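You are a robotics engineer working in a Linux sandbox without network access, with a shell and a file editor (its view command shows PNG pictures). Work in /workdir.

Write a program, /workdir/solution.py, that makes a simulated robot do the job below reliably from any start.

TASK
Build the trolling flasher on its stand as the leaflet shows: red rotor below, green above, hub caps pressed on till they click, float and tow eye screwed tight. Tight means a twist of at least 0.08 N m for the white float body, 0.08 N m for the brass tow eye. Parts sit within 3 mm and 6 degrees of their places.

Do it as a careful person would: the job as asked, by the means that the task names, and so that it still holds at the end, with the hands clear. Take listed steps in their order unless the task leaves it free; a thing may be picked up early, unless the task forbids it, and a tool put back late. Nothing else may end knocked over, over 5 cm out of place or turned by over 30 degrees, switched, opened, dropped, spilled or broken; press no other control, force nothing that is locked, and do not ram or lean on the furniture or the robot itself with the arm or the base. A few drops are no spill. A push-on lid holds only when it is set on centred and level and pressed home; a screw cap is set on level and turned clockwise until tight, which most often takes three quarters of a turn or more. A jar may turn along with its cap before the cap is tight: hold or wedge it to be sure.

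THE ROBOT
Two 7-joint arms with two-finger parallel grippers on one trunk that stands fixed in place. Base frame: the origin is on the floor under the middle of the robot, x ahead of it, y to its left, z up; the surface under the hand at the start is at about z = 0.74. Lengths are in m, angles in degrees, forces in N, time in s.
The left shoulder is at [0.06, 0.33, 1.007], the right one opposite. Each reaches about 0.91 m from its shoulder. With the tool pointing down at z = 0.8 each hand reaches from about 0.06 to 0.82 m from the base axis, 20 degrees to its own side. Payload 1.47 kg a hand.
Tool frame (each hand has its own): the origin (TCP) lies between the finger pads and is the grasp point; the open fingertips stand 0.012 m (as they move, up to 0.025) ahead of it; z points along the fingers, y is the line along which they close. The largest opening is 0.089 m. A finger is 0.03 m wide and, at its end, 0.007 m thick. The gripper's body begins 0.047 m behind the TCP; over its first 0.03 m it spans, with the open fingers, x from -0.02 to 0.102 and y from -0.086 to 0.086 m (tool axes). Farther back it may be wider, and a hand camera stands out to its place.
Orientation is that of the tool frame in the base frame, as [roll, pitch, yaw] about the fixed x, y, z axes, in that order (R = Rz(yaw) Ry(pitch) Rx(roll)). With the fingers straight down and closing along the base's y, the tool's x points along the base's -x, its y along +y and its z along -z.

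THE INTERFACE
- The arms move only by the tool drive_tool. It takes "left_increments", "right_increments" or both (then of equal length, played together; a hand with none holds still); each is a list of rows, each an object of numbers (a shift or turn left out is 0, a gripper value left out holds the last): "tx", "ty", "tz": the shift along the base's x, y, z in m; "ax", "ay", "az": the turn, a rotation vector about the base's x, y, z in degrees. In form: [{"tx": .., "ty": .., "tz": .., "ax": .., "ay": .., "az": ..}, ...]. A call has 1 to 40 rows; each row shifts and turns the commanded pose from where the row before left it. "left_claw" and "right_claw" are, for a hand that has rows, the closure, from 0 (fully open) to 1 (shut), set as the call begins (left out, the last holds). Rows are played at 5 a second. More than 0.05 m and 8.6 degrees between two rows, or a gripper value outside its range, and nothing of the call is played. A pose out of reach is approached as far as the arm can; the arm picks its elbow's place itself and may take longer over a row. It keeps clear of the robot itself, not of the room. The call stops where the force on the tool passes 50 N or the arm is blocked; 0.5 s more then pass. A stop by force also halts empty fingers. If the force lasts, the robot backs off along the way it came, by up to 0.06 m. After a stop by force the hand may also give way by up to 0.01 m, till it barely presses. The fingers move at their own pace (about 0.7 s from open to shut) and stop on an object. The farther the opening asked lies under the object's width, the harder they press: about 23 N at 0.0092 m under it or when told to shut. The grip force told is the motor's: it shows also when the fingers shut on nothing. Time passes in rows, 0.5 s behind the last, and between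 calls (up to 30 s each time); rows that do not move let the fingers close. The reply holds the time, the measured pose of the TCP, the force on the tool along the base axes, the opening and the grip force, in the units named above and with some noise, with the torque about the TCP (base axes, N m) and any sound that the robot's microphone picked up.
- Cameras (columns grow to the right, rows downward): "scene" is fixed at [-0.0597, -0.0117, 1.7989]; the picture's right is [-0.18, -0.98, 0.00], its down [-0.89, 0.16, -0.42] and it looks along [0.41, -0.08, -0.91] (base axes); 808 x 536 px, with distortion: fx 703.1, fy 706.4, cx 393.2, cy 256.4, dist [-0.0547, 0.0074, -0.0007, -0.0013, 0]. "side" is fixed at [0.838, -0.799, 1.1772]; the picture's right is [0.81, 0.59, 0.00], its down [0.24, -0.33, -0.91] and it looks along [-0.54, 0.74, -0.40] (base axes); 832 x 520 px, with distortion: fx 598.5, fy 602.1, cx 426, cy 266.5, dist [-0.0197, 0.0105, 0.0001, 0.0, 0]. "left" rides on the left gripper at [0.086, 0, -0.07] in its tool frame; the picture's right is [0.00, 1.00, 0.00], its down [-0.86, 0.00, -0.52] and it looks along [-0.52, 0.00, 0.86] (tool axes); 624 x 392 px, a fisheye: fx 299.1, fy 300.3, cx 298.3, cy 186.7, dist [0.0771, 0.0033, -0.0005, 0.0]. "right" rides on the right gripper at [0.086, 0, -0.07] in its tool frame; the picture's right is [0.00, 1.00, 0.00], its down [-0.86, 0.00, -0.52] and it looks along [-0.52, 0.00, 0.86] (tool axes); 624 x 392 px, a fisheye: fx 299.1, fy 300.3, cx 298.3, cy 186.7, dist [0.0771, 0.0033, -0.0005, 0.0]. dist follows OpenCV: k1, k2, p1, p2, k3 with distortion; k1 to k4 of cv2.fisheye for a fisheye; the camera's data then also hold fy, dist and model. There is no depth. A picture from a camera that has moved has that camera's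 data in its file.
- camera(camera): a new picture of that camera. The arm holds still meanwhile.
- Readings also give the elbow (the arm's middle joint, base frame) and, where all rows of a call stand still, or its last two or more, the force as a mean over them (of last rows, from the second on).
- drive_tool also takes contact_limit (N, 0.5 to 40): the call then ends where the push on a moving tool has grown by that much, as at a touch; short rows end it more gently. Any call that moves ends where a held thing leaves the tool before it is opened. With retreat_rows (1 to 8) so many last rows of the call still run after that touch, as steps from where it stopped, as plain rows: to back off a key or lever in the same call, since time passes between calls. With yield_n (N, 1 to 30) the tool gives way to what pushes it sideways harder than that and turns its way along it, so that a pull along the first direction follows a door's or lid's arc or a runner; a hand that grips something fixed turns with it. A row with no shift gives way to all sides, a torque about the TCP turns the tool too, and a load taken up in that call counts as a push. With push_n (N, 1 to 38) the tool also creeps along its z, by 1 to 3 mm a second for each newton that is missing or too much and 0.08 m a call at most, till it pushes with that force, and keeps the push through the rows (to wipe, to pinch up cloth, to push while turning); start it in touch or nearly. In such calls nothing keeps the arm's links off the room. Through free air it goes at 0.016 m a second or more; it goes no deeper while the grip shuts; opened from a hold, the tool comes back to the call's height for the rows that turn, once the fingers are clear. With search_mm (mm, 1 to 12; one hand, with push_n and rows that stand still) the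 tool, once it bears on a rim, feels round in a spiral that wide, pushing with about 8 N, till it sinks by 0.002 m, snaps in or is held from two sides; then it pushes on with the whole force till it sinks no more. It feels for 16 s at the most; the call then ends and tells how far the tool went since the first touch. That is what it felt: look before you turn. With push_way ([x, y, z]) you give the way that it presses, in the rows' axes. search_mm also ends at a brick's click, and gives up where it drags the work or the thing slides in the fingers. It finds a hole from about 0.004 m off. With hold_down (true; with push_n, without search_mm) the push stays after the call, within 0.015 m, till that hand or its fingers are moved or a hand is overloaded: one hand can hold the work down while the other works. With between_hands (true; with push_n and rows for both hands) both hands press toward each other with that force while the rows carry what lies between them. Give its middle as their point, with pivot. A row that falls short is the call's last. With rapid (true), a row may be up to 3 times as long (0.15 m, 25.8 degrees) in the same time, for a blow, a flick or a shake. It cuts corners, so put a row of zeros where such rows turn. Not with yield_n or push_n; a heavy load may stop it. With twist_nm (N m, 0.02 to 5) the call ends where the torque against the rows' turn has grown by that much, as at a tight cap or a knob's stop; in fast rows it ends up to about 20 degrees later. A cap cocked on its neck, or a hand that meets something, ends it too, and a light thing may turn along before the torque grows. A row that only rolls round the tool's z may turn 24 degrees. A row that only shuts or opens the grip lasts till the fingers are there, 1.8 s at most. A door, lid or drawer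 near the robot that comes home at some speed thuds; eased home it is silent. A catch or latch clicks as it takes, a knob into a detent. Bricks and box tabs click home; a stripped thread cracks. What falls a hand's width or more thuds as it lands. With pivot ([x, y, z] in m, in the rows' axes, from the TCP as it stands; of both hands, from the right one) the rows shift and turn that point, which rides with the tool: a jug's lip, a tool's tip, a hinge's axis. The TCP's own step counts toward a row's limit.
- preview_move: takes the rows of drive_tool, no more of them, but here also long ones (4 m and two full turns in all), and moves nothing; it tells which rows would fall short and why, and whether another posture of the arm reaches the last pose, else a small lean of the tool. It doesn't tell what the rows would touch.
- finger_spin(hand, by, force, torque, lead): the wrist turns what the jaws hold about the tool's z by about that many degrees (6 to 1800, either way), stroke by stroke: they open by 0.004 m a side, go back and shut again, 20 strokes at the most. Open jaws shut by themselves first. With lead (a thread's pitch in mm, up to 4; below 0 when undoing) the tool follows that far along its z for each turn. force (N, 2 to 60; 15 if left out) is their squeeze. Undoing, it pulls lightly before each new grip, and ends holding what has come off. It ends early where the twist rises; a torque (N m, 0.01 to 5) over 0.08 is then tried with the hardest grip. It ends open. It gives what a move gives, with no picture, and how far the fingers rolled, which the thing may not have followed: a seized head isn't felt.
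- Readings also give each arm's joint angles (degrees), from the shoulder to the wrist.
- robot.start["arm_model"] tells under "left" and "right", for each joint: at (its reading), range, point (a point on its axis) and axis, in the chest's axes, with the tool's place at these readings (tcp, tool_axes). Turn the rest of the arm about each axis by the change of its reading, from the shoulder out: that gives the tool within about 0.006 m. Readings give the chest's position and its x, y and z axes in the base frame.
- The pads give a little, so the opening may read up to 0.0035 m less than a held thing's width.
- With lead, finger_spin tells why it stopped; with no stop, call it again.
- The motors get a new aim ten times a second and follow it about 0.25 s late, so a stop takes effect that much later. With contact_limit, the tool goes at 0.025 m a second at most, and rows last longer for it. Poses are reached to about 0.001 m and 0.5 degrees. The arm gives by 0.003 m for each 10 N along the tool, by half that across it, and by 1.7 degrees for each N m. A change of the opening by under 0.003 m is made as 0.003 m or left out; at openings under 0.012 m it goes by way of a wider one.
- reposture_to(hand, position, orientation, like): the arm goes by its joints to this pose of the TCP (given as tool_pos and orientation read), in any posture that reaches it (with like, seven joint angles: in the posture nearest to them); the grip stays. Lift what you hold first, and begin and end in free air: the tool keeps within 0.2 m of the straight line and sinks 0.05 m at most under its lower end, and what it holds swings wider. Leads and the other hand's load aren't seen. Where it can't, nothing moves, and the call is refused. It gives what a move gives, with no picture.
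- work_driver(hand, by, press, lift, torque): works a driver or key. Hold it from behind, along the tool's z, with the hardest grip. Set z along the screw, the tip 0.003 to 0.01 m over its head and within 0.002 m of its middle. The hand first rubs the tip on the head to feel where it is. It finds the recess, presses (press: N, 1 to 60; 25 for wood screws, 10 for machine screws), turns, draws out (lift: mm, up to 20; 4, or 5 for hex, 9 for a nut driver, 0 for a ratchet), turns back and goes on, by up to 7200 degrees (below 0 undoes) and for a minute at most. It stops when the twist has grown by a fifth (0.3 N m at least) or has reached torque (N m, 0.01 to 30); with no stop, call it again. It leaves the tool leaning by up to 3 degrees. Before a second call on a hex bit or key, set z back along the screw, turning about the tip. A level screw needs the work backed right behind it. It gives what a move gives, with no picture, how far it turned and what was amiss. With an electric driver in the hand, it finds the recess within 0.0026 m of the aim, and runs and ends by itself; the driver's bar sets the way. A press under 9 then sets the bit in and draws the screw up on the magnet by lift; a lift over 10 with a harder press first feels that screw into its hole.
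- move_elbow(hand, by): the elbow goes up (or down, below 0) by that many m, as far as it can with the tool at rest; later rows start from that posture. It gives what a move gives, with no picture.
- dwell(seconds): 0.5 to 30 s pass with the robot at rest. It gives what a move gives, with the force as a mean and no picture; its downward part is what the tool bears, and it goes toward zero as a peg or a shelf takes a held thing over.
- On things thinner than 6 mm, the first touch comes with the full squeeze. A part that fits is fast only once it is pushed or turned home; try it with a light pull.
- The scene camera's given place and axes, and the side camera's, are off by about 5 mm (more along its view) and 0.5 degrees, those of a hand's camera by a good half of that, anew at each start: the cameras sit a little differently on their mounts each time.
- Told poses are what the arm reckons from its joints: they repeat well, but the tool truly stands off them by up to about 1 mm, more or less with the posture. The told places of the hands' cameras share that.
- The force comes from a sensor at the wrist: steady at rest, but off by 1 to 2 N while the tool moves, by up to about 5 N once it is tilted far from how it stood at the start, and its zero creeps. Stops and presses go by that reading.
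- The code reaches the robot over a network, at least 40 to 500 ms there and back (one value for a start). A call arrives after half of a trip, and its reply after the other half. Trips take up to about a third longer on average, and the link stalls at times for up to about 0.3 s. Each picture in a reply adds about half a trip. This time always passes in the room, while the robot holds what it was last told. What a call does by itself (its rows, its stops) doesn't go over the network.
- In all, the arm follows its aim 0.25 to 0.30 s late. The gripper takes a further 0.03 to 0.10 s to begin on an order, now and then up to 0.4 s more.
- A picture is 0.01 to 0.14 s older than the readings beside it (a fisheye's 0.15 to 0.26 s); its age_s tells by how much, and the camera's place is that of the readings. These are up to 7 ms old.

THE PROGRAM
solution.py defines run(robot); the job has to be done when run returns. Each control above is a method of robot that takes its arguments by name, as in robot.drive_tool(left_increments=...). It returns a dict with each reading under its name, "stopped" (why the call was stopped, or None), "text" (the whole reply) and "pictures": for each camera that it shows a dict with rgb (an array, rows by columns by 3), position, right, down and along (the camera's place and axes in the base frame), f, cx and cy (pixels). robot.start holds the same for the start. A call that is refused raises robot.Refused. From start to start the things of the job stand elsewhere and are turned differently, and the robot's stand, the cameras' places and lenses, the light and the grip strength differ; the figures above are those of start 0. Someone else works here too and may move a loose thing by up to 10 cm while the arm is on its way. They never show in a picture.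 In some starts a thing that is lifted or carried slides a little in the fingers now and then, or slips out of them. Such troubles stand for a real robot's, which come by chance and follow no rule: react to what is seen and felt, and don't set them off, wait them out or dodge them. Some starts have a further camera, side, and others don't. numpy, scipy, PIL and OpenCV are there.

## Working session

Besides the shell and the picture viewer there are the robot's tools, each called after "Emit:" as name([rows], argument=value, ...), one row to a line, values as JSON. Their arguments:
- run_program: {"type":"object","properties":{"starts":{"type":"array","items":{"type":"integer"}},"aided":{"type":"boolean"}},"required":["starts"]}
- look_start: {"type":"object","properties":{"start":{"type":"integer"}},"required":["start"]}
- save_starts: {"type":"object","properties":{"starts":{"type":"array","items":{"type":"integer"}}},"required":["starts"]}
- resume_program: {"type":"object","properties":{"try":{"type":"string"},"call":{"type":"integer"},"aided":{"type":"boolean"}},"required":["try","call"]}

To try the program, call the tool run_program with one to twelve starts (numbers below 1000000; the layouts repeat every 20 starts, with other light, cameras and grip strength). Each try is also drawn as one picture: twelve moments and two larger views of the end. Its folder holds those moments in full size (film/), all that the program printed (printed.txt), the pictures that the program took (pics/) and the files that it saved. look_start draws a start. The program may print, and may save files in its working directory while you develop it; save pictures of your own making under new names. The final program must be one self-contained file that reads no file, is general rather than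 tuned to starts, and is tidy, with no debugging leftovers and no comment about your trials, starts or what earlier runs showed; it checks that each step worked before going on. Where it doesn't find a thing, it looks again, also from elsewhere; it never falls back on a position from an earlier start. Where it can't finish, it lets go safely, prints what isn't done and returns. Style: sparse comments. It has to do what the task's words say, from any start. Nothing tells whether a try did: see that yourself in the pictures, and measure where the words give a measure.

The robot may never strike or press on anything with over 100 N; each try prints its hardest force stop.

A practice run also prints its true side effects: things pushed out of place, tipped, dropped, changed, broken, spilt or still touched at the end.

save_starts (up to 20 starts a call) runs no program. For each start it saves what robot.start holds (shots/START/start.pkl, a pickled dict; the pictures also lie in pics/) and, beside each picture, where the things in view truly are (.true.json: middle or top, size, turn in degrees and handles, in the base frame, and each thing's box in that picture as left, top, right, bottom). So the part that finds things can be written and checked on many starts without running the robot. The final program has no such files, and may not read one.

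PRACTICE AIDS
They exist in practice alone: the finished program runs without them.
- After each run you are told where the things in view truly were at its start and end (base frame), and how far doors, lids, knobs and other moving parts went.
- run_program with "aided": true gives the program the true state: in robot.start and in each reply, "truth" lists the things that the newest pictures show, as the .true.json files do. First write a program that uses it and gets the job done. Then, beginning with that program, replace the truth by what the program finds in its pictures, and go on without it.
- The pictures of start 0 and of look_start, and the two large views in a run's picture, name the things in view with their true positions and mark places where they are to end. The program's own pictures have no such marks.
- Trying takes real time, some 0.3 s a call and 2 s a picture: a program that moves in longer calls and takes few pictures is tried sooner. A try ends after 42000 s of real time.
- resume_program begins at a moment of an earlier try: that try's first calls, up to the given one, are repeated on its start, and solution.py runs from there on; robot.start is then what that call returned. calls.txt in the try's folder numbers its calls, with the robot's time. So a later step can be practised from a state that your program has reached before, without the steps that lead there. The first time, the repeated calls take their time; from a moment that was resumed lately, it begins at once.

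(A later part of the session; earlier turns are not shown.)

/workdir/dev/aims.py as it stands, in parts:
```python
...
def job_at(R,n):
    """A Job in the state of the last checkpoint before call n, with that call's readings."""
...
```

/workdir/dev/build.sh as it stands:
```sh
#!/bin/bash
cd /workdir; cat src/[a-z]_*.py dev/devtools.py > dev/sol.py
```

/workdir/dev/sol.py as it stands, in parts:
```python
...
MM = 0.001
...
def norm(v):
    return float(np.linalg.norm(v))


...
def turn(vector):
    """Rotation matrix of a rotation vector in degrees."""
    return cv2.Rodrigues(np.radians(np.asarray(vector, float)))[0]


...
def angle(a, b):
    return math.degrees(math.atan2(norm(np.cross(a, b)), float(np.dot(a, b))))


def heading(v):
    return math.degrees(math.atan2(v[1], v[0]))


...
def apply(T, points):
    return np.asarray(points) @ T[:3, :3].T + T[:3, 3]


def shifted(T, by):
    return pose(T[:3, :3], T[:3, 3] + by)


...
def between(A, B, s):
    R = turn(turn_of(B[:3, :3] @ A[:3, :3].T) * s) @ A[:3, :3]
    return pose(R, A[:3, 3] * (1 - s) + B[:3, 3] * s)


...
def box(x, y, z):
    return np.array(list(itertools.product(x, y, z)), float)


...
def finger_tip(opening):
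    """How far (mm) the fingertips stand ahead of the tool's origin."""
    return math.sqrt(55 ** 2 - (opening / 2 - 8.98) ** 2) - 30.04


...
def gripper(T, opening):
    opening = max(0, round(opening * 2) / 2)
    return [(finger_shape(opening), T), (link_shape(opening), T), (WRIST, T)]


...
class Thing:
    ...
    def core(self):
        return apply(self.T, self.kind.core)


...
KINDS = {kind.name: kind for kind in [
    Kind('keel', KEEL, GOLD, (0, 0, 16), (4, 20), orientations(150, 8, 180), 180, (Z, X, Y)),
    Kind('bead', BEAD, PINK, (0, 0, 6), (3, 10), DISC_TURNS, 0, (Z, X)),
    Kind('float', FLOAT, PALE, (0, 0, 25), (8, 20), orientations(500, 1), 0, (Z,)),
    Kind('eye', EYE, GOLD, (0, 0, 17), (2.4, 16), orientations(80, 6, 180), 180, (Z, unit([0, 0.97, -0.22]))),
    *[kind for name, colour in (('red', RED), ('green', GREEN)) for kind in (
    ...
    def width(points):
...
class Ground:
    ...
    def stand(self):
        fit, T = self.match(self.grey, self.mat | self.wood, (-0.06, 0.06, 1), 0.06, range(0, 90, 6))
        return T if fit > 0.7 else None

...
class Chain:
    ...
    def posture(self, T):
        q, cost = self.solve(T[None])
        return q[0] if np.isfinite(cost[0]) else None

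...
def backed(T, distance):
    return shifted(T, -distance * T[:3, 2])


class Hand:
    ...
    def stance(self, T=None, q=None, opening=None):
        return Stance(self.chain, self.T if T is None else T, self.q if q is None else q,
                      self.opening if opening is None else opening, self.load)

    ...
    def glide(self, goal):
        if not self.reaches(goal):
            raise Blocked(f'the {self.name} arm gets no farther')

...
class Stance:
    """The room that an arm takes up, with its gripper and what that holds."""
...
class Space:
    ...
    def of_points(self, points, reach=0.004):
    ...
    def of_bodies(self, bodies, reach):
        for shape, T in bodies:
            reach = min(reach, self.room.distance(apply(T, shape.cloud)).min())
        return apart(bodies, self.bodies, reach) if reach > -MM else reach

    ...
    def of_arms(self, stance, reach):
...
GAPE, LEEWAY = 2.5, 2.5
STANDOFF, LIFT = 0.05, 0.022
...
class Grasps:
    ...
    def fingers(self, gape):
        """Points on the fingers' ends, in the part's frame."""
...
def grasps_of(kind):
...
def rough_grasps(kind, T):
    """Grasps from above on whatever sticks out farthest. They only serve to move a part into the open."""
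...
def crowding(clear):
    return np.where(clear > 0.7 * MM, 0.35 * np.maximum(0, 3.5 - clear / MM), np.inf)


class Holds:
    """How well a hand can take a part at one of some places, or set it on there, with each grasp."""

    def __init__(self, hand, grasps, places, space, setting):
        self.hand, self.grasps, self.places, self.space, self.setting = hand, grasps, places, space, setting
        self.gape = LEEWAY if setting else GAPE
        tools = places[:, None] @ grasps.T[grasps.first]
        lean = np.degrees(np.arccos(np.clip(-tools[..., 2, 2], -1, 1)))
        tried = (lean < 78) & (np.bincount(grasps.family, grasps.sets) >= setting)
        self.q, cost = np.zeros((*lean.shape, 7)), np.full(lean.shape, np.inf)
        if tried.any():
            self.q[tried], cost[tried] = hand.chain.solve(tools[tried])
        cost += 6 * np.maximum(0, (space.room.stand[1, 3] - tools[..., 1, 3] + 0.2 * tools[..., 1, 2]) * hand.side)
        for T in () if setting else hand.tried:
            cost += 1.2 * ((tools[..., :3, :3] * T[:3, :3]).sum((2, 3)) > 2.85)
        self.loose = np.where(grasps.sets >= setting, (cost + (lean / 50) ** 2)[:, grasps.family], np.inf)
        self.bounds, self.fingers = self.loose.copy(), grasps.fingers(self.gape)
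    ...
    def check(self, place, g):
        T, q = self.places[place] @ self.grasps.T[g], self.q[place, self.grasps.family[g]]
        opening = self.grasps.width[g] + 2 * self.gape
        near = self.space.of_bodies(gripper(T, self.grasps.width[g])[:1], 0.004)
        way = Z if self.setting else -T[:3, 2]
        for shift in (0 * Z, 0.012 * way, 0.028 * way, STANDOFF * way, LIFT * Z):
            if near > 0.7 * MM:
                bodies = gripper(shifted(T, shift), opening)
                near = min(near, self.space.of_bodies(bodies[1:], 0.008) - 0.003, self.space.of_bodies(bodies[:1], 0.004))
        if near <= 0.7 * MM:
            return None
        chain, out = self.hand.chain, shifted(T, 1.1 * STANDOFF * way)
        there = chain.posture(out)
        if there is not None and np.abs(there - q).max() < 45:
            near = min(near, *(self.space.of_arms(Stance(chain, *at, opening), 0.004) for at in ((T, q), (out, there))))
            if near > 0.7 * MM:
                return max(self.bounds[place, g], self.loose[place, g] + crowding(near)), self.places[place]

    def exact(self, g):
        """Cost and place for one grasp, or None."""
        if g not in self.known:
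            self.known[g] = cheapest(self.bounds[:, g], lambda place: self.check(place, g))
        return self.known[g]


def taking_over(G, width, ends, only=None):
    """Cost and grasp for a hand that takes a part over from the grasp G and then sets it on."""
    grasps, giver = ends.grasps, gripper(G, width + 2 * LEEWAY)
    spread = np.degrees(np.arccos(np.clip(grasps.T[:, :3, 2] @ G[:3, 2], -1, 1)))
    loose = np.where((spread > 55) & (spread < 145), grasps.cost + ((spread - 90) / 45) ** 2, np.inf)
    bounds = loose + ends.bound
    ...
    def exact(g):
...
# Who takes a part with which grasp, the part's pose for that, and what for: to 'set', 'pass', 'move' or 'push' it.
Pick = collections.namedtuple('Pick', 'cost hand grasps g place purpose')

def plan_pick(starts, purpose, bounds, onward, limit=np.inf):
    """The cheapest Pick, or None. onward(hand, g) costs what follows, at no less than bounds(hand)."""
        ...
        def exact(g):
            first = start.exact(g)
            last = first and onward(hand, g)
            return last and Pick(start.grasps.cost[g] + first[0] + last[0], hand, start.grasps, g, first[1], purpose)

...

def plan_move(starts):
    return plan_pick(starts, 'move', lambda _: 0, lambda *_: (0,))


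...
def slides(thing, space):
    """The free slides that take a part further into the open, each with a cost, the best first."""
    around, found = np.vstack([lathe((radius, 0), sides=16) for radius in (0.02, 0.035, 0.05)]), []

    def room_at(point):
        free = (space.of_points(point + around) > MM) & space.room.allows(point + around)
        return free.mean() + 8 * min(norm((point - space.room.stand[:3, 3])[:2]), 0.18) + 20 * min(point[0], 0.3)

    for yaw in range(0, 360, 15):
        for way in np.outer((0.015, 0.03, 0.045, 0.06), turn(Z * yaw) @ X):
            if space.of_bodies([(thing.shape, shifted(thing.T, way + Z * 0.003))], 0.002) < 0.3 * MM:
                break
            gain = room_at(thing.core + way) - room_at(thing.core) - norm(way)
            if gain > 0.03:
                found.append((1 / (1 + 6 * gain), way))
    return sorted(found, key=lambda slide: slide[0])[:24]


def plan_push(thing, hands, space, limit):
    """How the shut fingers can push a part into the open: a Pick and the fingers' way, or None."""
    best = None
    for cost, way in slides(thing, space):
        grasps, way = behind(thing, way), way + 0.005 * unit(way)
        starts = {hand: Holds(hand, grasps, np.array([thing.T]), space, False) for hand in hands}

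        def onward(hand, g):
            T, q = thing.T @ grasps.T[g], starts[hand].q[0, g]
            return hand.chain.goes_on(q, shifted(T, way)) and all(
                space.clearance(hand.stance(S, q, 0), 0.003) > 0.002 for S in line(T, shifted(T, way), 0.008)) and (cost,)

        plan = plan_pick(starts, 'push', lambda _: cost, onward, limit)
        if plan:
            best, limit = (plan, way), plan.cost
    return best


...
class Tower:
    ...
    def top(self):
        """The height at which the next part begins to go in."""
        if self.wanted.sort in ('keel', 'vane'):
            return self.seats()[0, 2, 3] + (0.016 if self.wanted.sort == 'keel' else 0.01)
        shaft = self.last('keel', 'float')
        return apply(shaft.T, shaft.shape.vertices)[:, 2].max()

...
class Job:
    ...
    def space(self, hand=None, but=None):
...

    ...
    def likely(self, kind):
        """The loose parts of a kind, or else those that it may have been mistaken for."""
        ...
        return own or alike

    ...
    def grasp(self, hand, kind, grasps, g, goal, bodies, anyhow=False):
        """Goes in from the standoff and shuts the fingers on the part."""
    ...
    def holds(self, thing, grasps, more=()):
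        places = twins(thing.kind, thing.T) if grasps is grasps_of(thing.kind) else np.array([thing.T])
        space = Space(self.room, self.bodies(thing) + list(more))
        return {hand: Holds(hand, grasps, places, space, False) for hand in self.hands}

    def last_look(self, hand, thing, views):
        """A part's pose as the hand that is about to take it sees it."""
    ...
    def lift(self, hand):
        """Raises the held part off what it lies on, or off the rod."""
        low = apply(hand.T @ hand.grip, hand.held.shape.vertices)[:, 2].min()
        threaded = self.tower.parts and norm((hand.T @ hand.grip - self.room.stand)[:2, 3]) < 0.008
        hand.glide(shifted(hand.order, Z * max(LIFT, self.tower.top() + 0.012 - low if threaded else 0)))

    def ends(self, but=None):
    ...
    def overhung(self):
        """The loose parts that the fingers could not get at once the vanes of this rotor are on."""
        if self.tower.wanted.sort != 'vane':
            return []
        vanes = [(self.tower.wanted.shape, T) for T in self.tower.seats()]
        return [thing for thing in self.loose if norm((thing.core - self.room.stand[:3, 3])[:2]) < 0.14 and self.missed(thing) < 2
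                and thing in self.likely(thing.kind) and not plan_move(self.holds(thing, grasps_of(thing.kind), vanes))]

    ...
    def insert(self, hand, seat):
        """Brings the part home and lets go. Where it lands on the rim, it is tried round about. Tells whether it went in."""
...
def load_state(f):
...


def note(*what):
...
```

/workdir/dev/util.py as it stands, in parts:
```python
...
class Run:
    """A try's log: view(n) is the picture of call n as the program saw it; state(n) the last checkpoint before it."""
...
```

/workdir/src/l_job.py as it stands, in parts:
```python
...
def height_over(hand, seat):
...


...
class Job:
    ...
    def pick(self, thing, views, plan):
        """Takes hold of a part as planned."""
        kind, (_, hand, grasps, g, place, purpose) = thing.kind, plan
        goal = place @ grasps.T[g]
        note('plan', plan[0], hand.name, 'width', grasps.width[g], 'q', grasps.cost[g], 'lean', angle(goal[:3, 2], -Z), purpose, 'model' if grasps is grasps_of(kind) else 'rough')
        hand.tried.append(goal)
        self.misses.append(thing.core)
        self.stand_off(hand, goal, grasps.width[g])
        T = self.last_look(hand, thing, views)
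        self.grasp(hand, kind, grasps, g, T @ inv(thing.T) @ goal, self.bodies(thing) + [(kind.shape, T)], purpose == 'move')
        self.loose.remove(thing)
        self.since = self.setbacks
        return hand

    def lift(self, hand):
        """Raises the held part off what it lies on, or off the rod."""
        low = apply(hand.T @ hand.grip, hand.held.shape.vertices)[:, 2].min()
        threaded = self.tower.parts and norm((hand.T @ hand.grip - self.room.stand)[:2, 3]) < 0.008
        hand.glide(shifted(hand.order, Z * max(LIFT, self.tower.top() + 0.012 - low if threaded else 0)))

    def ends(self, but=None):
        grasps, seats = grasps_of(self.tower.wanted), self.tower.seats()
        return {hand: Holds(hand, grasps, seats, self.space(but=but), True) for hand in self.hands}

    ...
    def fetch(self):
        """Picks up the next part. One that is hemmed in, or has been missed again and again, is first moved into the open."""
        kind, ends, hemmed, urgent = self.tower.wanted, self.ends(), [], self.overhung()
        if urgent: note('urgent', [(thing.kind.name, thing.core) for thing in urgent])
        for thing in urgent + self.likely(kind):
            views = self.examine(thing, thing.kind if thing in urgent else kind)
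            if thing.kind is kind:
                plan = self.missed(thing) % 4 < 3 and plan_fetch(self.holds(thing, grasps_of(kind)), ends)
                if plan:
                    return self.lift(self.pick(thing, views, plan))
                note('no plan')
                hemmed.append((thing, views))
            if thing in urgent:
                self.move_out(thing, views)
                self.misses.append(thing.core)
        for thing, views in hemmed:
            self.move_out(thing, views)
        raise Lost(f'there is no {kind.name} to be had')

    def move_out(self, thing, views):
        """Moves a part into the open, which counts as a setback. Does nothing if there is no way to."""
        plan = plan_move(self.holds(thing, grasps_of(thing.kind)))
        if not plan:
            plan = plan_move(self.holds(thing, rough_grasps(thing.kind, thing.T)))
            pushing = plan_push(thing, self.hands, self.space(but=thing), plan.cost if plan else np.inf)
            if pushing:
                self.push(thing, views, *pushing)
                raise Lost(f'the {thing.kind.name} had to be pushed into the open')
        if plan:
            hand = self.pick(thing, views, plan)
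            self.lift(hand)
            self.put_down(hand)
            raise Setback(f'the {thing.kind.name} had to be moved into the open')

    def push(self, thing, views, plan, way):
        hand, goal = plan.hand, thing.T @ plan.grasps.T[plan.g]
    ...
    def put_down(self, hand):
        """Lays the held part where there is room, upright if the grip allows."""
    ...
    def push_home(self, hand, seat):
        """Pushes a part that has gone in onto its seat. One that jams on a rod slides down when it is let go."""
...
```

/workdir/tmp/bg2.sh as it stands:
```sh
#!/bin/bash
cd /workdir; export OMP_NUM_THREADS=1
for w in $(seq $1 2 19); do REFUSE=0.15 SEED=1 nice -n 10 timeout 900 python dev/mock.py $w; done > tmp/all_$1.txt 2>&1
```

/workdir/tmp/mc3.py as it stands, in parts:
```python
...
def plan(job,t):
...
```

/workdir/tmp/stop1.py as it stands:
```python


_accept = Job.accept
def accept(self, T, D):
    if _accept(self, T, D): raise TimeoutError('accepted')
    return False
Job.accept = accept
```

View /workdir/runs/025_start133/film.png

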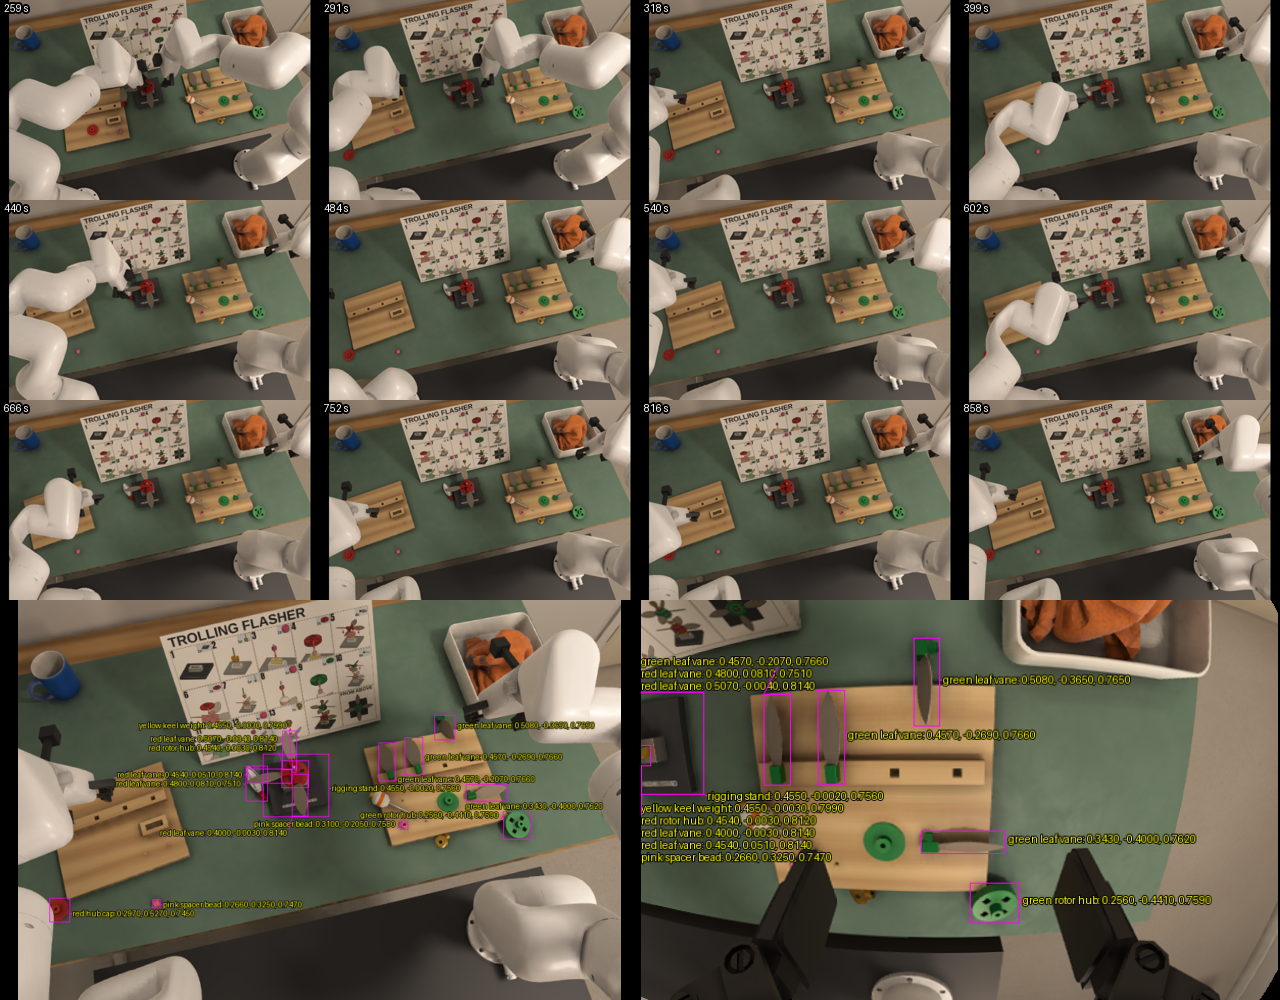

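```bash
cd /workdir && export OMP_NUM_THREADS=1; (nohup tmp/bg2.sh 1 >/dev/null 2>&1 &); cat > tmp/t1.py <<'E'
import sys; sys.path.insert(0,'/workdir/dev')
from aims import *
R0=Run('021_start133')
job=job_at(R0,179); st=load_state('/workdir/runs/025_start133/state_0074.pkl')
job.room=job.tower.room=st['room']; job.loose,job.tower.parts=st['loose'],st['parts']
kind=KINDS['red vane']; thing=job.likely(kind)[0]; print(thing.core,thing.T,job.room.stand[:3,3],[T[:3,3] for _,T in job.room.trays])
G=grasps_of(kind)
for hand,H in job.holds(thing,G).items():
    ok=np.flatnonzero(np.isfinite(H.bound)); print(hand.name,len(ok),'of',np.isfinite(H.loose[0]).sum())
    rows=[]
    for g in ok:
        T=thing.T@G.T[g]; b=gripper(T,G.width[g]+5)
        rows.append((round(min(H.space.of_bodies([x],0.02) for x in b)/MM,1),[round(H.space.of_bodies([x],0.02)/MM,1) for x in b],round(angle(T[:3,2],-Z)),round(heading(-T[:3,2])),G.width[g],round(G.cost[g],1)))
    for r in sorted(rows,key=lambda r:-r[0])[:8]: print(r)
sp=job.space(but=thing); ws=slides(thing,sp); print(len(ws),[(round(c,2),(w[:2]*1000).round().tolist()) for c,w in ws])
E
python tmp/t1.py; python - <<'E'
import cv2,glob,numpy as np
fs=sorted(glob.glob('/workdir/runs/025_start133/show_0079*'))
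cv2.imwrite('/workdir/tmp/m.jpg',cv2.imread(fs[0]))
E
```

```text
[0.447 0.072 0.749] [[ 0.968  0.251  0.027  0.445]
 [ 0.252 -0.96  -0.119  0.072]
 [-0.004  0.122 -0.993  0.753]
 [ 0.     0.     0.     1.   ]] [ 0.455 -0.002  0.74 ] [array([0.444, 0.39 , 0.74 ]), array([ 0.39 , -0.297,  0.74 ])]
left 382 of 3088
(np.float64(10.4), [np.float64(10.4), np.float64(13.5), 20.0], 67, 104, np.int64(8), np.float64(2.6))
(np.float64(10.2), [np.float64(10.2), np.float64(15.1), np.float64(18.8)], 67, 104, np.int64(8), np.float64(2.3))
(np.float64(8.8), [np.float64(8.8), np.float64(13.1), 20.0], 67, 104, np.int64(8), np.float64(2.0))
(np.float64(7.0), [np.float64(7.6), np.float64(7.0), np.float64(18.5)], 37, 104, np.int64(8), np.float64(2.1))
(np.float64(7.0), [np.float64(7.6), np.float64(7.0), 20.0], 37, 104, np.int64(8), np.float64(2.1))
(np.float64(6.9), [np.float64(6.9), np.float64(12.6), np.float64(20.0)], 67, 104, np.int64(8), np.float64(1.9))
(np.float64(6.9), [np.float64(9.0), np.float64(6.9), 20.0], 52, 104, np.int64(8), np.float64(2.3))
(np.float64(6.3), [np.float64(6.3), np.float64(10.8), 20.0], 67, 104, np.int64(8), np.float64(2.4))
right 324 of 2616
(np.float64(7.0), [np.float64(7.6), np.float64(7.0), np.float64(18.5)], 37, 104, np.int64(8), np.float64(2.1))
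(np.float64(7.0), [np.float64(7.6), np.float64(7.0), 20.0], 37, 104, np.int64(8), np.float64(2.1))
(np.float64(6.9), [np.float64(9.0), np.float64(6.9), 20.0], 52, 104, np.int64(8), np.float64(2.3))
(np.float64(5.8), [np.float64(5.8), np.float64(10.0), np.float64(16.7)], 37, 104, np.int64(8), np.float64(2.1))
(np.float64(5.8), [np.float64(5.8), np.float64(10.0), 20.0], 37, 104, np.int64(8), np.float64(2.1))
(np.float64(4.0), [np.float64(8.6), np.float64(4.0), 20.0], 37, 104, np.int64(8), np.float64(2.0))
(np.float64(4.0), [np.float64(8.7), np.float64(4.0), 20.0], 37, 104, np.int64(8), np.float64(2.0))
(np.float64(4.0), [np.float64(4.0), np.float64(11.6), np.float64(14.8)], 37, 104, np.int64(8), np.float64(2.2))
24 [(np.float64(0.17), [0.0, 60.0]), (np.float64(0.17), [-16.0, 58.0]), (np.float64(0.17), [16.0, 58.0]), (np.float64(0.17), [-30.0, 52.0]), (np.float64(0.18), [-42.0, 42.0]), (np.float64(0.19), [0.0, 45.0]), (np.float64(0.19), [-12.0, 43.0]), (np.float64(0.19), [12.0, 43.0]), (np.float64(0.19), [-22.0, 39.0]), (np.float64(0.2), [23.0, 39.0]), (np.float64(0.2), [-52.0, 30.0]), (np.float64(0.22), [-32.0, 32.0]), (np.float64(0.23), [-39.0, 22.0]), (np.float64(0.23), [-58.0, 16.0]), (np.float64(0.24), [0.0, 30.0]), (np.float64(0.24), [-8.0, 29.0]), (np.float64(0.24), [8.0, 29.0]), (np.float64(0.24), [-15.0, 26.0]), (np.float64(0.25), [15.0, 26.0]), (np.float64(0.26), [-21.0, 21.0]), (np.float64(0.27), [-43.0, 12.0]), (np.float64(0.29), [21.0, 21.0]), (np.float64(0.3), [-26.0, 15.0]), (np.float64(0.31), [-60.0, 0.0])]
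```

View /workdir/tmp/m.jpg

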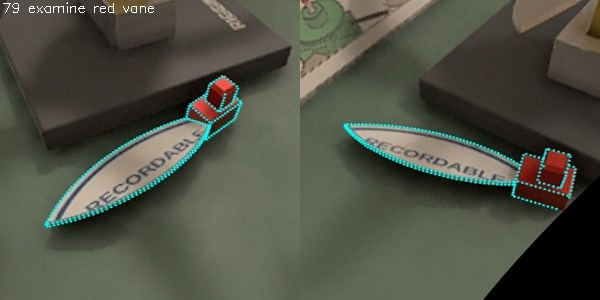

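```bash
cd /workdir && export OMP_NUM_THREADS=1; cat >> tmp/t1.py <<'E'
print()
hand=job.hands[0]; H=job.holds(thing,G)[hand]; ok=np.flatnonzero(np.isfinite(H.bound)); rows=[]
for g in ok:
    T=thing.T@G.T[g]; op=G.width[g]+5; way=-T[:3,2]; q=H.q[0,G.family[g]]
    c=[round(min(H.space.of_bodies(b[1:],0.02)-0.003,H.space.of_bodies(b[:1],0.02))/MM,1) for b in (gripper(shifted(T,s),op) for s in (0*Z,0.012*way,0.028*way,STANDOFF*way,LIFT*Z,0.008*Z))]
    out=shifted(T,1.1*STANDOFF*way); there=hand.chain.posture(out)
    rows.append((min(c[:4]),[float(x) for x in c],round(angle(T[:3,2],-Z)),int(G.width[g]),there is not None and round(np.abs(there-q).max()),round(H.space.of_arms(Stance(hand.chain,T,q,op),0.02)/MM,1)))
for r in sorted(rows,key=lambda r:-r[0])[:14]: print(r)
E
python tmp/t1.py | tail -15
```

```text
(np.float64(10.4), [10.4, 11.8, 16.6, 13.6, -1.4, 6.2], 67, 8, 9, np.float64(-12.6))
(np.float64(10.2), [10.2, 14.4, 17.0, 15.5, 0.7, 8.9], 67, 8, 9, np.float64(-12.6))
(np.float64(8.8), [8.8, 12.3, 16.6, 13.4, -1.4, 6.2], 67, 8, 9, np.float64(-12.6))
(np.float64(6.9), [6.9, 12.2, 16.6, 13.9, -2.3, 6.2], 67, 8, 9, np.float64(-12.6))
(np.float64(6.3), [6.3, 10.2, 13.6, 11.8, -4.4, 3.2], 67, 8, 8, np.float64(-12.6))
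(np.float64(5.8), [5.8, 7.0, 7.0, 10.0, -6.3, 2.2], 37, 8, 11, np.float64(20.0))
(np.float64(5.8), [5.8, 7.0, 7.0, 10.0, -6.3, 2.2], 37, 8, 11, np.float64(20.0))
(np.float64(4.0), [4.0, 4.0, 4.0, 7.0, -6.5, -0.8], 37, 8, 11, np.float64(20.0))
(np.float64(4.0), [4.0, 4.0, 4.0, 7.0, -6.5, -0.8], 37, 8, 11, np.float64(20.0))
(np.float64(4.0), [4.0, 10.0, 10.0, 13.0, -3.3, 5.2], 37, 8, 11, np.float64(20.0))
(np.float64(4.0), [4.0, 10.0, 10.0, 13.0, -3.3, 5.2], 37, 8, 11, np.float64(20.0))
(np.float64(3.9), [3.9, 3.9, 6.9, 6.8, -3.4, -2.4], 52, 8, 11, np.float64(20.0))
(np.float64(2.2), [2.2, 11.8, 12.4, 16.0, -0.3, 8.2], 37, 8, 10, np.float64(20.0))
(np.float64(2.2), [2.2, 11.8, 12.4, 16.0, -0.3, 8.2], 37, 8, 10, np.float64(20.0))
```

```bash
cd /workdir && cat > tmp/ed.py <<'E'
import sys; sys.path.insert(0,'/workdir/dev'); from sub import sub,between
sub('j','''    """How well a hand can take a part at one of some places, or set it on there, with each grasp."""

    def __init__(self, hand, grasps, places, space, setting):
        self.hand, self.grasps, self.places, self.space, self.setting = hand, grasps, places, space, setting
''','''    """How well a hand can take a part at one of some places, or set it on there, with each grasp.

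    Given the part's shape, it may be drawn out along the fingers where there is no room to lift it.
    """

    def __init__(self, hand, grasps, places, space, setting, shape=None):
        self.hand, self.grasps, self.places, self.space, self.setting, self.shape = hand, grasps, places, space, setting, shape
''')
between('j','''        way = Z if self.setting else -T[:3, 2]
''','''    def exact(self, g):''','''        way = Z if self.setting else -T[:3, 2]

        def room(shift, near):
            bodies = gripper(shifted(T, shift), opening)
            return min(near, self.space.of_bodies(bodies[1:], 0.008) - 0.003, self.space.of_bodies(bodies[:1], 0.004))

        for far in (0, 0.012, 0.028, STANDOFF):
            near = room(far * way, near) if near > 0.7 * MM else near
        if near <= 0.7 * MM:
            return None
        lifted, extra = room(LIFT * Z, near), 0
        if lifted > 0.7 * MM:
            near = lifted
        elif self.shape and all(self.space.of_bodies([(self.shape, shifted(self.places[place], far * way))], MM) > 0
                                for far in (0.006, 0.015, 0.03, STANDOFF)):
            extra = 3
        else:
            return None
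        chain, out = self.hand.chain, shifted(T, 1.1 * STANDOFF * way)
        there = chain.posture(out)
        if there is not None and np.abs(there - q).max() < 45:
            near = min(near, *(self.space.of_arms(Stance(chain, *at, opening), 0.004) for at in ((T, q), (out, there))))
            if near > 0.7 * MM:
                return max(self.bounds[place, g], self.loose[place, g] + crowding(near)) + extra, self.places[place]

''')
sub('j','''def plan_move(starts):
    return plan_pick(starts, 'move', lambda _: 0, lambda *_: (0,))
''','''def plan_move(starts, limit=np.inf):
    """How to pick a part up just to lay it elsewhere, with nothing else between the fingers."""
    def alone(hand, g):
        start = starts[hand]
        width = start.grasps.width[g]
        pads = box((-14, 0, 14), np.linspace(-width / 2, width / 2, 15), (finger_tip(width) - 1.5,)) * MM
        return start.space.of_points(apply(start.exact(g)[1] @ start.grasps.T[g], pads)).min() > 0 and (0,)

    return plan_pick(starts, 'move', lambda _: 0, alone, limit)
''')
sub('l','''Holds(hand, grasps, places, space, False) for hand in self.hands}

    def last_look''','''Holds(hand, grasps, places, space, False, thing.shape) for hand in self.hands}

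    def last_look''')
sub('l','''not plan_move(self.holds(thing, grasps_of(thing.kind), vanes))]''','''not plan_move(self.holds(thing, grasps_of(thing.kind), vanes), 4.5)]''')
sub('l','''        """Raises the held part off what it lies on, or off the rod."""
''','''        """Raises the held part off what it lies on or off the rod, or draws it out from under something."""
''')
sub('l','''        hand.glide(shifted(hand.order, Z * max(LIFT, self.tower.top() + 0.012 - low if threaded else 0)))
''','''        raised = shifted(hand.order, Z * max(LIFT, self.tower.top() + 0.012 - low if threaded else 0))
        roofed = not threaded and self.space().of_bodies(gripper(raised, hand.opening + 2 * GAPE), 0.004) < 0.0025
        if roofed: note('roofed')
        drawn = backed(hand.order, STANDOFF)
        roofed = roofed and self.space().of_bodies(hand.stance(between(hand.order, drawn, 0.3)).bodies, MM) > 0
        hand.glide(drawn if roofed else raised)
''')
between('j','''    for yaw in range(0, 360, 15):
        for way in np.outer((0.015''','''def plan_push''','''    for yaw in range(0, 360, 15):
        for way in np.outer((0.015, 0.03, 0.05), turn(Z * yaw) @ X):
            if space.of_bodies([(thing.shape, shifted(thing.T, way + Z * 0.003))], 0.002) < 0.3 * MM:
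                break
            gain = room_at(thing.core + way) - room_at(thing.core) - norm(way)
            if gain > 0.03:
                found.append((1 / (1 + 6 * gain), way))
    return sorted(found, key=lambda slide: slide[0])


''')
E
python tmp/ed.py; sleep 1; cp dev/sol.py tmp/sol_prev.py; dev/build.sh; export OMP_NUM_THREADS=1
cat > tmp/t1.py <<'E'
import sys; sys.path.insert(0,'/workdir/dev')
from aims import *
R=Run('021_start133'); kind=KINDS['red vane']
for n in (100,179,220,263,-74):
    job=job_at(R,179 if n<0 else n)
    if n<0:
        st=load_state('/workdir/runs/025_start133/state_0074.pkl'); job.room=job.tower.room=st['room']; job.loose,job.tower.parts=st['loose'],st['parts']
    thing=min(job.likely(kind),key=lambda t:abs(t.core[1])); print(n,thing.core,thing.T[:3,0])
    for G in grasps_of(kind),rough_grasps(kind,thing.T):
        t=time.time(); p=plan_move(job.holds(thing,G))
        print('  ',p and (round(p.cost,2),round(G.cost[p.g],2),round(G.width[p.g]),p.hand.name,round(angle((thing.T@G.T[p.g])[:3,2],-Z))),round(time.time()-t,1))
    t=time.time(); d=plan_push(thing,job.hands,job.space(but=thing),np.inf)
    if d:
        p,way=d; T=thing.T@p.grasps.T[p.g]; print('  push',p.cost,p.hand.name,way,angle(T[:3,2],-Z),p.grasps.cost[p.g])
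    print('  ',time.time()-t)
E
python tmp/t1.py
```

```text
100 [0.423 0.104 0.755] [ 0.997 -0.06  -0.052]
   None 0.1
   (np.float64(3.11), np.float64(2.76), 19, 'left', 22) 0.1
  push 5.789022154822502 right [0.055 0.    0.   ] 54.99999999999999 2.8599999999907997
   2.6165688037872314
179 [0.423 0.105 0.754] [ 0.997 -0.062 -0.047]
   None 0.1
   (np.float64(6.78), np.float64(4.65), 58, 'right', 22) 0.8
   1.5842633247375488
220 [0.435 0.08  0.749] [ 0.965 -0.25   0.082]
   None 0.4
   (np.float64(6.43), np.float64(2.19), 21, 'left', 22) 3.5
  push 4.413558446743105 left [0.03  0.017 0.   ] 39.999999999999986 2.8599999999846664
   4.375076532363892
263 [0.443 0.076 0.75 ] [ 0.97  -0.227  0.092]
   None 0.4
   (np.float64(7.75), np.float64(2.95), 22, 'right', 22) 4.8
  push 4.693857025580694 left [0.03  0.017 0.   ] 40.000000000000014 2.8599999999846664
   5.55420994758606
-74 [0.447 0.072 0.749] [ 0.968  0.252 -0.004]
   (np.float64(6.26), np.float64(2.06), 8, 'left', 37) 1.4
   None 5.7
  push 5.33795377238401 left [0.019 0.005 0.   ] 55.00000000000001 2.919999999965333
   5.683831453323364
```

```bash
cd /workdir && cat > tmp/ed.py <<'E'
import sys; sys.path.insert(0,'/workdir/dev'); from sub import sub,between
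between('j','''        lifted, extra = room(LIFT * Z, near), 0
''','''        chain, out =''','''        lifted = room(LIFT * Z, near)
        drawn = lifted <= 0.7 * MM
        if not drawn:
            near = lifted
        elif not self.shape or any(self.space.of_bodies([(self.shape, shifted(self.places[place], far * way))], MM) <= 0
                                   for far in (0.006, 0.015, 0.03, STANDOFF)):
            return None
''')
sub('j',"crowding(near)) + extra, self.places[place]","crowding(near)) + 3 * drawn, self.places[place], drawn")
sub('j','"""Cost and place for one grasp, or None."""','"""Cost and place for one grasp and whether the part is drawn out, or None."""')
sub('j',"'cost hand grasps g place purpose'","'cost hand grasps g place drawn purpose'")
sub('j',"start.grasps, g, first[1], purpose)","start.grasps, g, *first[1:], purpose)")
between('l','''        raised = shifted(hand.order, Z * max(LIFT''','''    def ends(''','''        rise = max(LIFT, self.tower.top() + 0.012 - low if threaded else 0)
        hand.glide(backed(hand.order, STANDOFF) if plan.drawn else shifted(hand.order, Z * rise))

''')
sub('l','''    def lift(self, hand):
        """Raises the held part off what it lies on or off the rod, or draws it out from under something."""
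''','''    def lift(self, plan):
        """Raises the held part off what it lies on or off the rod, or draws it out from under something."""
        hand = plan.hand
''')
sub('l',"kind, (_, hand, grasps, g, place, purpose) = thing.kind, plan","kind, (_, hand, grasps, g, place, _, purpose) = thing.kind, plan")
sub('l',"'model' if grasps is grasps_of(kind) else 'rough')","'model' if grasps is grasps_of(kind) else 'rough', 'DRAWN' * int(plan.drawn))")
sub('l','''        self.since = self.setbacks
        return hand
''','''        self.since = self.setbacks
''')
sub('l','''                    return self.lift(self.pick(thing, views, plan))
''','''                    self.pick(thing, views, plan)
                    return self.lift(plan)
''')
sub('l','''            hand = self.pick(thing, views, plan)
            self.lift(hand)
            self.put_down(hand)
''','''            self.pick(thing, views, plan)
            self.lift(plan)
            self.put_down(plan.hand)
''')
sub('l','''        hand = self.pick(thing, views, plan)
        if kind.sort == 'cap' and plan.purpose == 'set' and height_over(hand, seat) < entry - 0.003:
            self.push_home(hand, seat)
        else:
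            self.lift(hand)
''','''        self.pick(thing, views, plan)
        if kind.sort == 'cap' and plan.purpose == 'set' and height_over(plan.hand, seat) < entry - 0.003:
            self.push_home(plan.hand, seat)
        else:
            self.lift(plan)
''')
E
python tmp/ed.py; grep -n "lift(\|\.pick(" src/l_job.py; cat tmp/all_1.txt | cut -c1-150; echo "021_start133 263" > tmp/resume.txt; dev/mk.sh tmp/stop1.py; export OMP_NUM_THREADS=1; python tmp/t1.py
```

```text
365:    def lift(self, plan):
394:                    self.pick(thing, views, plan)
395:                    return self.lift(plan)
415:            self.pick(thing, views, plan)
416:            self.lift(plan)
707:        self.pick(thing, views, plan)
711:            self.lift(plan)
start 1 The flasher is built.
  sim 1032 calls 671 pics 143 twists [0.27, 0.35] cpu 106
[518 t766 c79] SETBACK Setback the green cap had to be moved into the open
[595 t880 c99] SETBACK Setback the eye had to be moved into the open
100 [0.423 0.104 0.755] [ 0.997 -0.06  -0.052]
   None 0.1
   (np.float64(3.11), np.float64(2.76), 19, 'left', 22) 0.1
  push 5.789022154822502 right [0.055 0.    0.   ] 54.99999999999999 2.8599999999907997
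   2.591757297515869
179 [0.423 0.105 0.754] [ 0.997 -0.062 -0.047]
   None 0.1
   (np.float64(6.78), np.float64(4.65), 58, 'right', 22) 0.7
   2.167989492416382
220 [0.435 0.08  0.749] [ 0.965 -0.25   0.082]
   None 0.3
   (np.float64(6.43), np.float64(2.19), 21, 'left', 22) 5.0
  push 4.413558446743105 left [0.03  0.017 0.   ] 39.999999999999986 2.8599999999846664
   5.971790075302124
263 [0.443 0.076 0.75 ] [ 0.97  -0.227  0.092]
   None 0.4
   (np.float64(7.75), np.float64(2.95), 22, 'right', 22) 6.5
  push 4.693857025580694 left [0.03  0.017 0.   ] 40.000000000000014 2.8599999999846664
   6.196659803390503
-74 [0.447 0.072 0.749] [ 0.968  0.252 -0.004]
   (np.float64(6.26), np.float64(2.06), 8, 'left', 37) 1.4
   None 5.5
  push 5.33795377238401 left [0.019 0.005 0.   ] 55.00000000000001 2.919999999965333
   6.543406248092651
```

Emit:
resume_program(try="021_start133", call=263)

```text
start 133: the program ran to its end; ended at 929 s after 250 calls; force stops 0; side effects: none; picture: runs/026_start133/film.png
truly, at the start (base frame, m): rigging stand middle [0.455, -0.002, 0.756], turned -90.0 degrees; yellow keel weight middle [0.353, 0.078, 0.783], turned -49.0 degrees; pink spacer bead middle [0.424, 0.39, 0.746], turned 8.0 degrees; pink spacer bead middle [0.31, 0.145, 0.758], turned -90.0 degrees; pink spacer bead middle [0.31, -0.205, 0.758], turned -90.0 degrees; red rotor hub middle [0.267, 0.211, 0.762], turned -12.0 degrees; red leaf vane middle [0.457, 0.333, 0.766], turned 0.0 degrees; red leaf vane middle [0.457, 0.271, 0.766], turned 0.0 degrees; red leaf vane middle [0.457, 0.209, 0.766], turned 0.0 degrees; red leaf vane middle [0.458, 0.101, 0.75], turned -3.0 degrees; green rotor hub middle [0.256, -0.441, 0.759], turned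 45.0 degrees; green leaf vane middle [0.457, -0.207, 0.766], turned 0.0 degrees; green leaf vane middle [0.457, -0.269, 0.766], turned 0.0 degrees; green leaf vane middle [0.508, -0.365, 0.765], turned -175.0 degrees; green leaf vane middle [0.343, -0.4, 0.762], turned -89.0 degrees; red hub cap middle [0.34, 0.254, 0.757], turned -90.0 degrees
truly, at the end (base frame, m): rigging stand middle [0.455, -0.002, 0.756], turned -90.0 degrees; yellow keel weight middle [0.455, -0.003, 0.799], turned -89.0 degrees; pink spacer bead middle [0.455, -0.003, 0.794], turned -68.0 degrees; pink spacer bead middle [0.297, 0.159, 0.758], turned -92.0 degrees; pink spacer bead middle [0.31, -0.205, 0.758], turned -90.0 degrees; red rotor hub middle [0.454, -0.003, 0.812], turned 0.0 degrees; red leaf vane middle [0.507, -0.004, 0.814], turned -1.0 degrees; red leaf vane middle [0.4, -0.003, 0.814], turned 180.0 degrees; red leaf vane middle [0.454, 0.051, 0.814], turned 90.0 degrees; red leaf vane middle [0.489, 0.063, 0.75], turned -13.0 degrees; green rotor hub middle [0.256, -0.441, 0.759], turned 45.0 degrees; green leaf vane middle [0.457, -0.207, 0.766], turned 0.0 degrees; green leaf vane middle [0.457, -0.269, 0.766], turned 0.0 degrees; green leaf vane middle [0.508, -0.365, 0.765], turned -175.0 degrees; green leaf vane middle [0.343, -0.4, 0.762], turned -89.0 degrees; red hub cap middle [0.333, 0.265, 0.757], turned -93.0 degrees
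Not done: red vane, red cap, float, bead, green hub, green vane, green vane, green vane, green vane, green cap, bead, eye (the red vane had to be pushed into the open)
cpu 251 calls 250 MB 295
```

```bash
cd /workdir; cut -c1-200 runs/026_start133/notes.txt | grep -v "^ "; cat tmp/all_1.txt | cut -c1-150
```

```text
[1 t389 c1] ======== step 6 red vane []
[1 t389 c2] urgent [('red vane', array([0.44, 0.08, 0.75]))]
[6 t399 c5] examined red vane free 960.59 moved [ 0.1 -0.01 -0.86] tilt 74.52 74.09 0.89 0.66
[6 t399 c5] no plan
[6 t399 c22] push 4.76 left lean 40.0 way [30.31 17.5 0. ] from [-27.7 1.98 22.26]
[10 t424 c22] last look [-0.36 0.19 -0.81] 0.34 0.93 0.74
[12 t429 c22] behind [0.32 0.28 0.19] [-0.1 0.1 -0.3]
[13 t430 c22] stopped left stopped in row 6 (left hand): the force on the tool changed by as much as was asked; the commanded pose now lies on the row's line, as far along as th [-0.2 0.1 -0.4] [-0.05
[13 t430 c22] pushed [12.02 6.88 0.19] [-0.2 0.1 -0.4]
[15 t432 c22] SETBACK Lost the red vane had to be pushed into the open
[42 t456 c39] survey [ 0.45 -0. ] 90.4 [('red cap', [333, 266, 754], 0, 1918), ('red vane', [452, 77, 749], 73, 811), ('green cap', [340, -314, 754], 0, 1850), ('green hub', [257, -441, 754], 14, 2432
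[42 t456 c39] ======== step 6 red vane []
[42 t456 c39] urgent [('red vane', array([0.45, 0.08, 0.75]))]
[47 t481 c41] examined red vane free 955.67 moved [0.42 0.47 0.18] tilt 73.09 74.14 0.89 0.52
[47 t481 c42] no plan
[47 t481 c58] push 5.62 left lean 55.0 way [-55. 0. 0.] from [29. 19.84 19.97]
[51 t508 c58] last look [ 0.61 -0.22 -0.22] 0.83 0.91 0.79
[53 t513 c58] behind [-0.08 0.55 -0.68] [0. 0. 0.]
[54 t516 c58] stopped left stopped in row 9 (left hand): the force on the tool changed by as much as was asked; the commanded pose now lies on the row's line, as far along as th [ 0. 0.1 -0.3] [-0.06 
[54 t516 c58] pushed [-26.88 0.35 -0.48] [ 0. 0.1 -0.3]
[56 t518 c58] SETBACK Lost the red vane had to be pushed into the open
[83 t546 c73] survey [ 0.45 -0. ] 90.4 [('red cap', [333, 266, 754], 0, 1689), ('red vane', [442, 73, 749], 73, 771), ('green cap', [340, -314, 754], 0, 1927), ('green hub', [257, -441, 754], 14, 2264
[83 t546 c73] ======== step 6 red vane []
[88 t569 c76] examined red vane free 938.26 moved [ 0.09 0.53 -0.54] tilt 73.13 73.69 0.88 0.55
[88 t569 c76] no plan
[88 t569 c90] push 5.77 left lean 55.0 way [33.81 9.06 0. ] from [-36.5 4.74 20.83]
[88 t569 c90] making way for left
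[89 t587 c90] by way of the park left
[93 t595 c90] last look [ 0.07 -0.19 0.12] 0.17 0.97 0.67
[95 t599 c90] behind [ 0.28 -0.34 -0.85] [-0.3 0.3 -0.2]
[96 t602 c90] pushed [33.38 8.36 -0.75] [-0.5 0. -0.3]
[98 t604 c90] SETBACK Lost the red vane had to be pushed into the open
[126 t634 c104] survey [ 0.45 -0. ] 90.4 [('red cap', [333, 266, 754], 0, 1665), ('red vane', [467, 73, 750], 74, 998), ('green cap', [340, -313, 754], 0, 2023), ('green hub', [257, -441, 754], 14, 24
[126 t634 c104] ======== step 6 red vane []
[126 t634 c105] urgent [('red vane', array([0.47, 0.07, 0.75]))]
[131 t652 c106] examined red vane free 920.76 moved [ 0.23 0.22 -1.35] tilt 73.53 74.64 0.89 0.38
[131 t652 c106] no plan
[137 t672 c121] examined red vane free 911.64 moved [ 0.23 -0.28 0.14] tilt 74.64 74.81 0.9 0.58
[137 t672 c121] no plan
[137 t672 c160] SETBACK Lost there is no red vane to be had
[162 t725 c176] survey [ 0.45 -0. ] 90.4 [('red cap', [334, 266, 754], 0, 1911), ('red vane', [467, 73, 750], 74, 1123), ('green cap', [340, -314, 754], 0, 1854), ('green hub', [257, -441, 754], 14, 2
[162 t725 c176] ======== step 6 red vane []
[167 t745 c178] examined red vane free 903.63 moved [ 0.32 -1.16 -0.66] tilt 73.82 74.81 0.9 0.68
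[167 t745 c178] no plan
[167 t745 c191] SETBACK Lost there is no red vane to be had
[192 t784 c206] survey [ 0.45 -0. ] 90.4 [('red cap', [334, 265, 754], 0, 1669), ('red vane', [466, 73, 749], 73, 771), ('green hub', [258, -441, 754], 14, 2621), ('green cap', [340, -314, 754], 0, 19
[192 t784 c206] ======== step 6 red vane []
[197 t804 c208] examined red vane free 932.48 moved [ 0.42 0.09 -0.51] tilt 73.26 74.39 0.9 0.57
[197 t804 c208] no plan
[197 t804 c221] push 7.43 left lean 55.0 way [-55. 0. 0.] from [35. 19.84 19.95]
[201 t825 c222] last look [-0.19 0.53 0.19] 0.2 0.92 0.8
[203 t828 c222] behind [ 0. -0.17 -0.28] [-0.3 0. 0.3]
[204 t832 c222] pushed [-54.8 -0.07 -0.48] [-0.5 -0.2 0. ]
[206 t834 c222] SETBACK Lost the red vane had to be pushed into the open
[233 t867 c237] survey [ 0.45 -0. ] 90.4 [('red cap', [334, 265, 754], 0, 1669), ('red vane', [431, 72, 749], 73, 810), ('green cap', [340, -314, 754], 0, 2022), ('green hub', [257, -441, 754], 14, 24
[233 t867 c237] ======== step 6 red vane []
[238 t891 c240] examined red vane free 1030.96 moved [-0.31 0.63 -0.5 ] tilt 73.36 73.13 0.91 0.69
[238 t891 c240] no plan
[238 t891 c250] push 6.05 right lean 40.0 way [33.81 9.06 0. ] from [-29.14 8.31 22.07]
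[238 t891 c250] making way for right
[243 t914 c251] last look [ 1.11 -1.46 -0.54] 0.67 0.95 0.64
[245 t918 c251] behind [-0.43 0.13 -0.22] [ 0.7 -0.5 -0.3]
[246 t921 c251] pushed [33.97 8.83 0.08] [ 0.9 -0.6 -0.7]
[248 t923 c251] SETBACK Lost the red vane had to be pushed into the open
start 1 The flasher is built.
  sim 1032 calls 671 pics 143 twists [0.27, 0.35] cpu 106
[518 t766 c79] SETBACK Setback the green cap had to be moved into the open
[595 t880 c99] SETBACK Setback the eye had to be moved into the open
start 3 The flasher is built.
  sim 964 calls 623 pics 138 twists [0.21, 0.36] cpu 92
[549 t815 c86] SETBACK Setback the eye had to be moved into the open
start 5 The flasher is built.
  sim 1117 calls 706 pics 146 twists [0.27, 0.34] cpu 104
[608 t915 c96] SETBACK Setback the eye had to be moved into the open
start 7 The flasher is built.
  sim 1043 calls 666 pics 142 twists [0.26, 0.35] cpu 137
[183 t258 c55] SETBACK Setback the red vane had to be moved into the open
start 9 The flasher is built.
  sim 922 calls 600 pics 135 twists [0.27, 0.35] cpu 89
start 11 The flasher is built.
  sim 941 calls 611 pics 136 twists [0.27, 0.34] cpu 133
[535 t787 c125] SETBACK Setback the eye had to be moved into the open
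start 13     [] room [np.float64(8.0), np.float64(-27.8), np.float64(19.4)] o 21.000000000000004 [0.576 0.466 0.781]
  HIT 100 left rows -27.8 things/hands/arms [-27.8   5.   15. ]
    [] room [np.float64(4.4), np.float64(-28.6), np.float64(15.8)] o 21.000000000000004 [0.576 0.469 0.778]
  HIT 100 left rows -28.6 things/hands/arms [-28.6   5.   15. ]
    [('red vane', 0, np.float64(-1.1)), ('red vane', 0, np.float64(-0.7))] room [np.float64(76.1), np.float64(111.2), np.float64(122.4)] o 12.10274055
  HIT 188 left rows -1.1 things/hands/arms [-1.1  5.  15. ]
The flasher is built.
  sim 996 calls 653 pics 141 twists [0.27, 0.35] cpu 93
[89 t124 c17] SETBACK Setback the red vane had to be moved into the open
[578 t849 c87] SETBACK Setback the eye had to be moved into the open
start 15 The flasher is built.
  sim 922 calls 598 pics 133 twists [0.27, 0.35] cpu 83
start 17 The flasher is built.
  sim 983 calls 637 pics 141 twists [0.27, 0.35] cpu 92
[166 t226 c30] SETBACK Setback the red vane had to be moved into the open
[562 t829 c85] SETBACK Setback the eye had to be moved into the open
start 19 The flasher is built.
  sim 1133 calls 751 pics 163 twists [0.27, 0.35] cpu 133
[472 t693 c81] SETBACK Setback the green vane had to be moved into the open
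[492 t721 c86] SETBACK Setback the green vane had to be moved into the open
[544 t796 c93] SETBACK Setback the green vane had to be moved into the open
[559 t815 c100] SETBACK Setback the green vane had to be moved into the open
[574 t836 c106] SETBACK Setback the green vane had to be moved into the open
[590 t861 c111] SETBACK Setback the green vane had to be moved into the open
```

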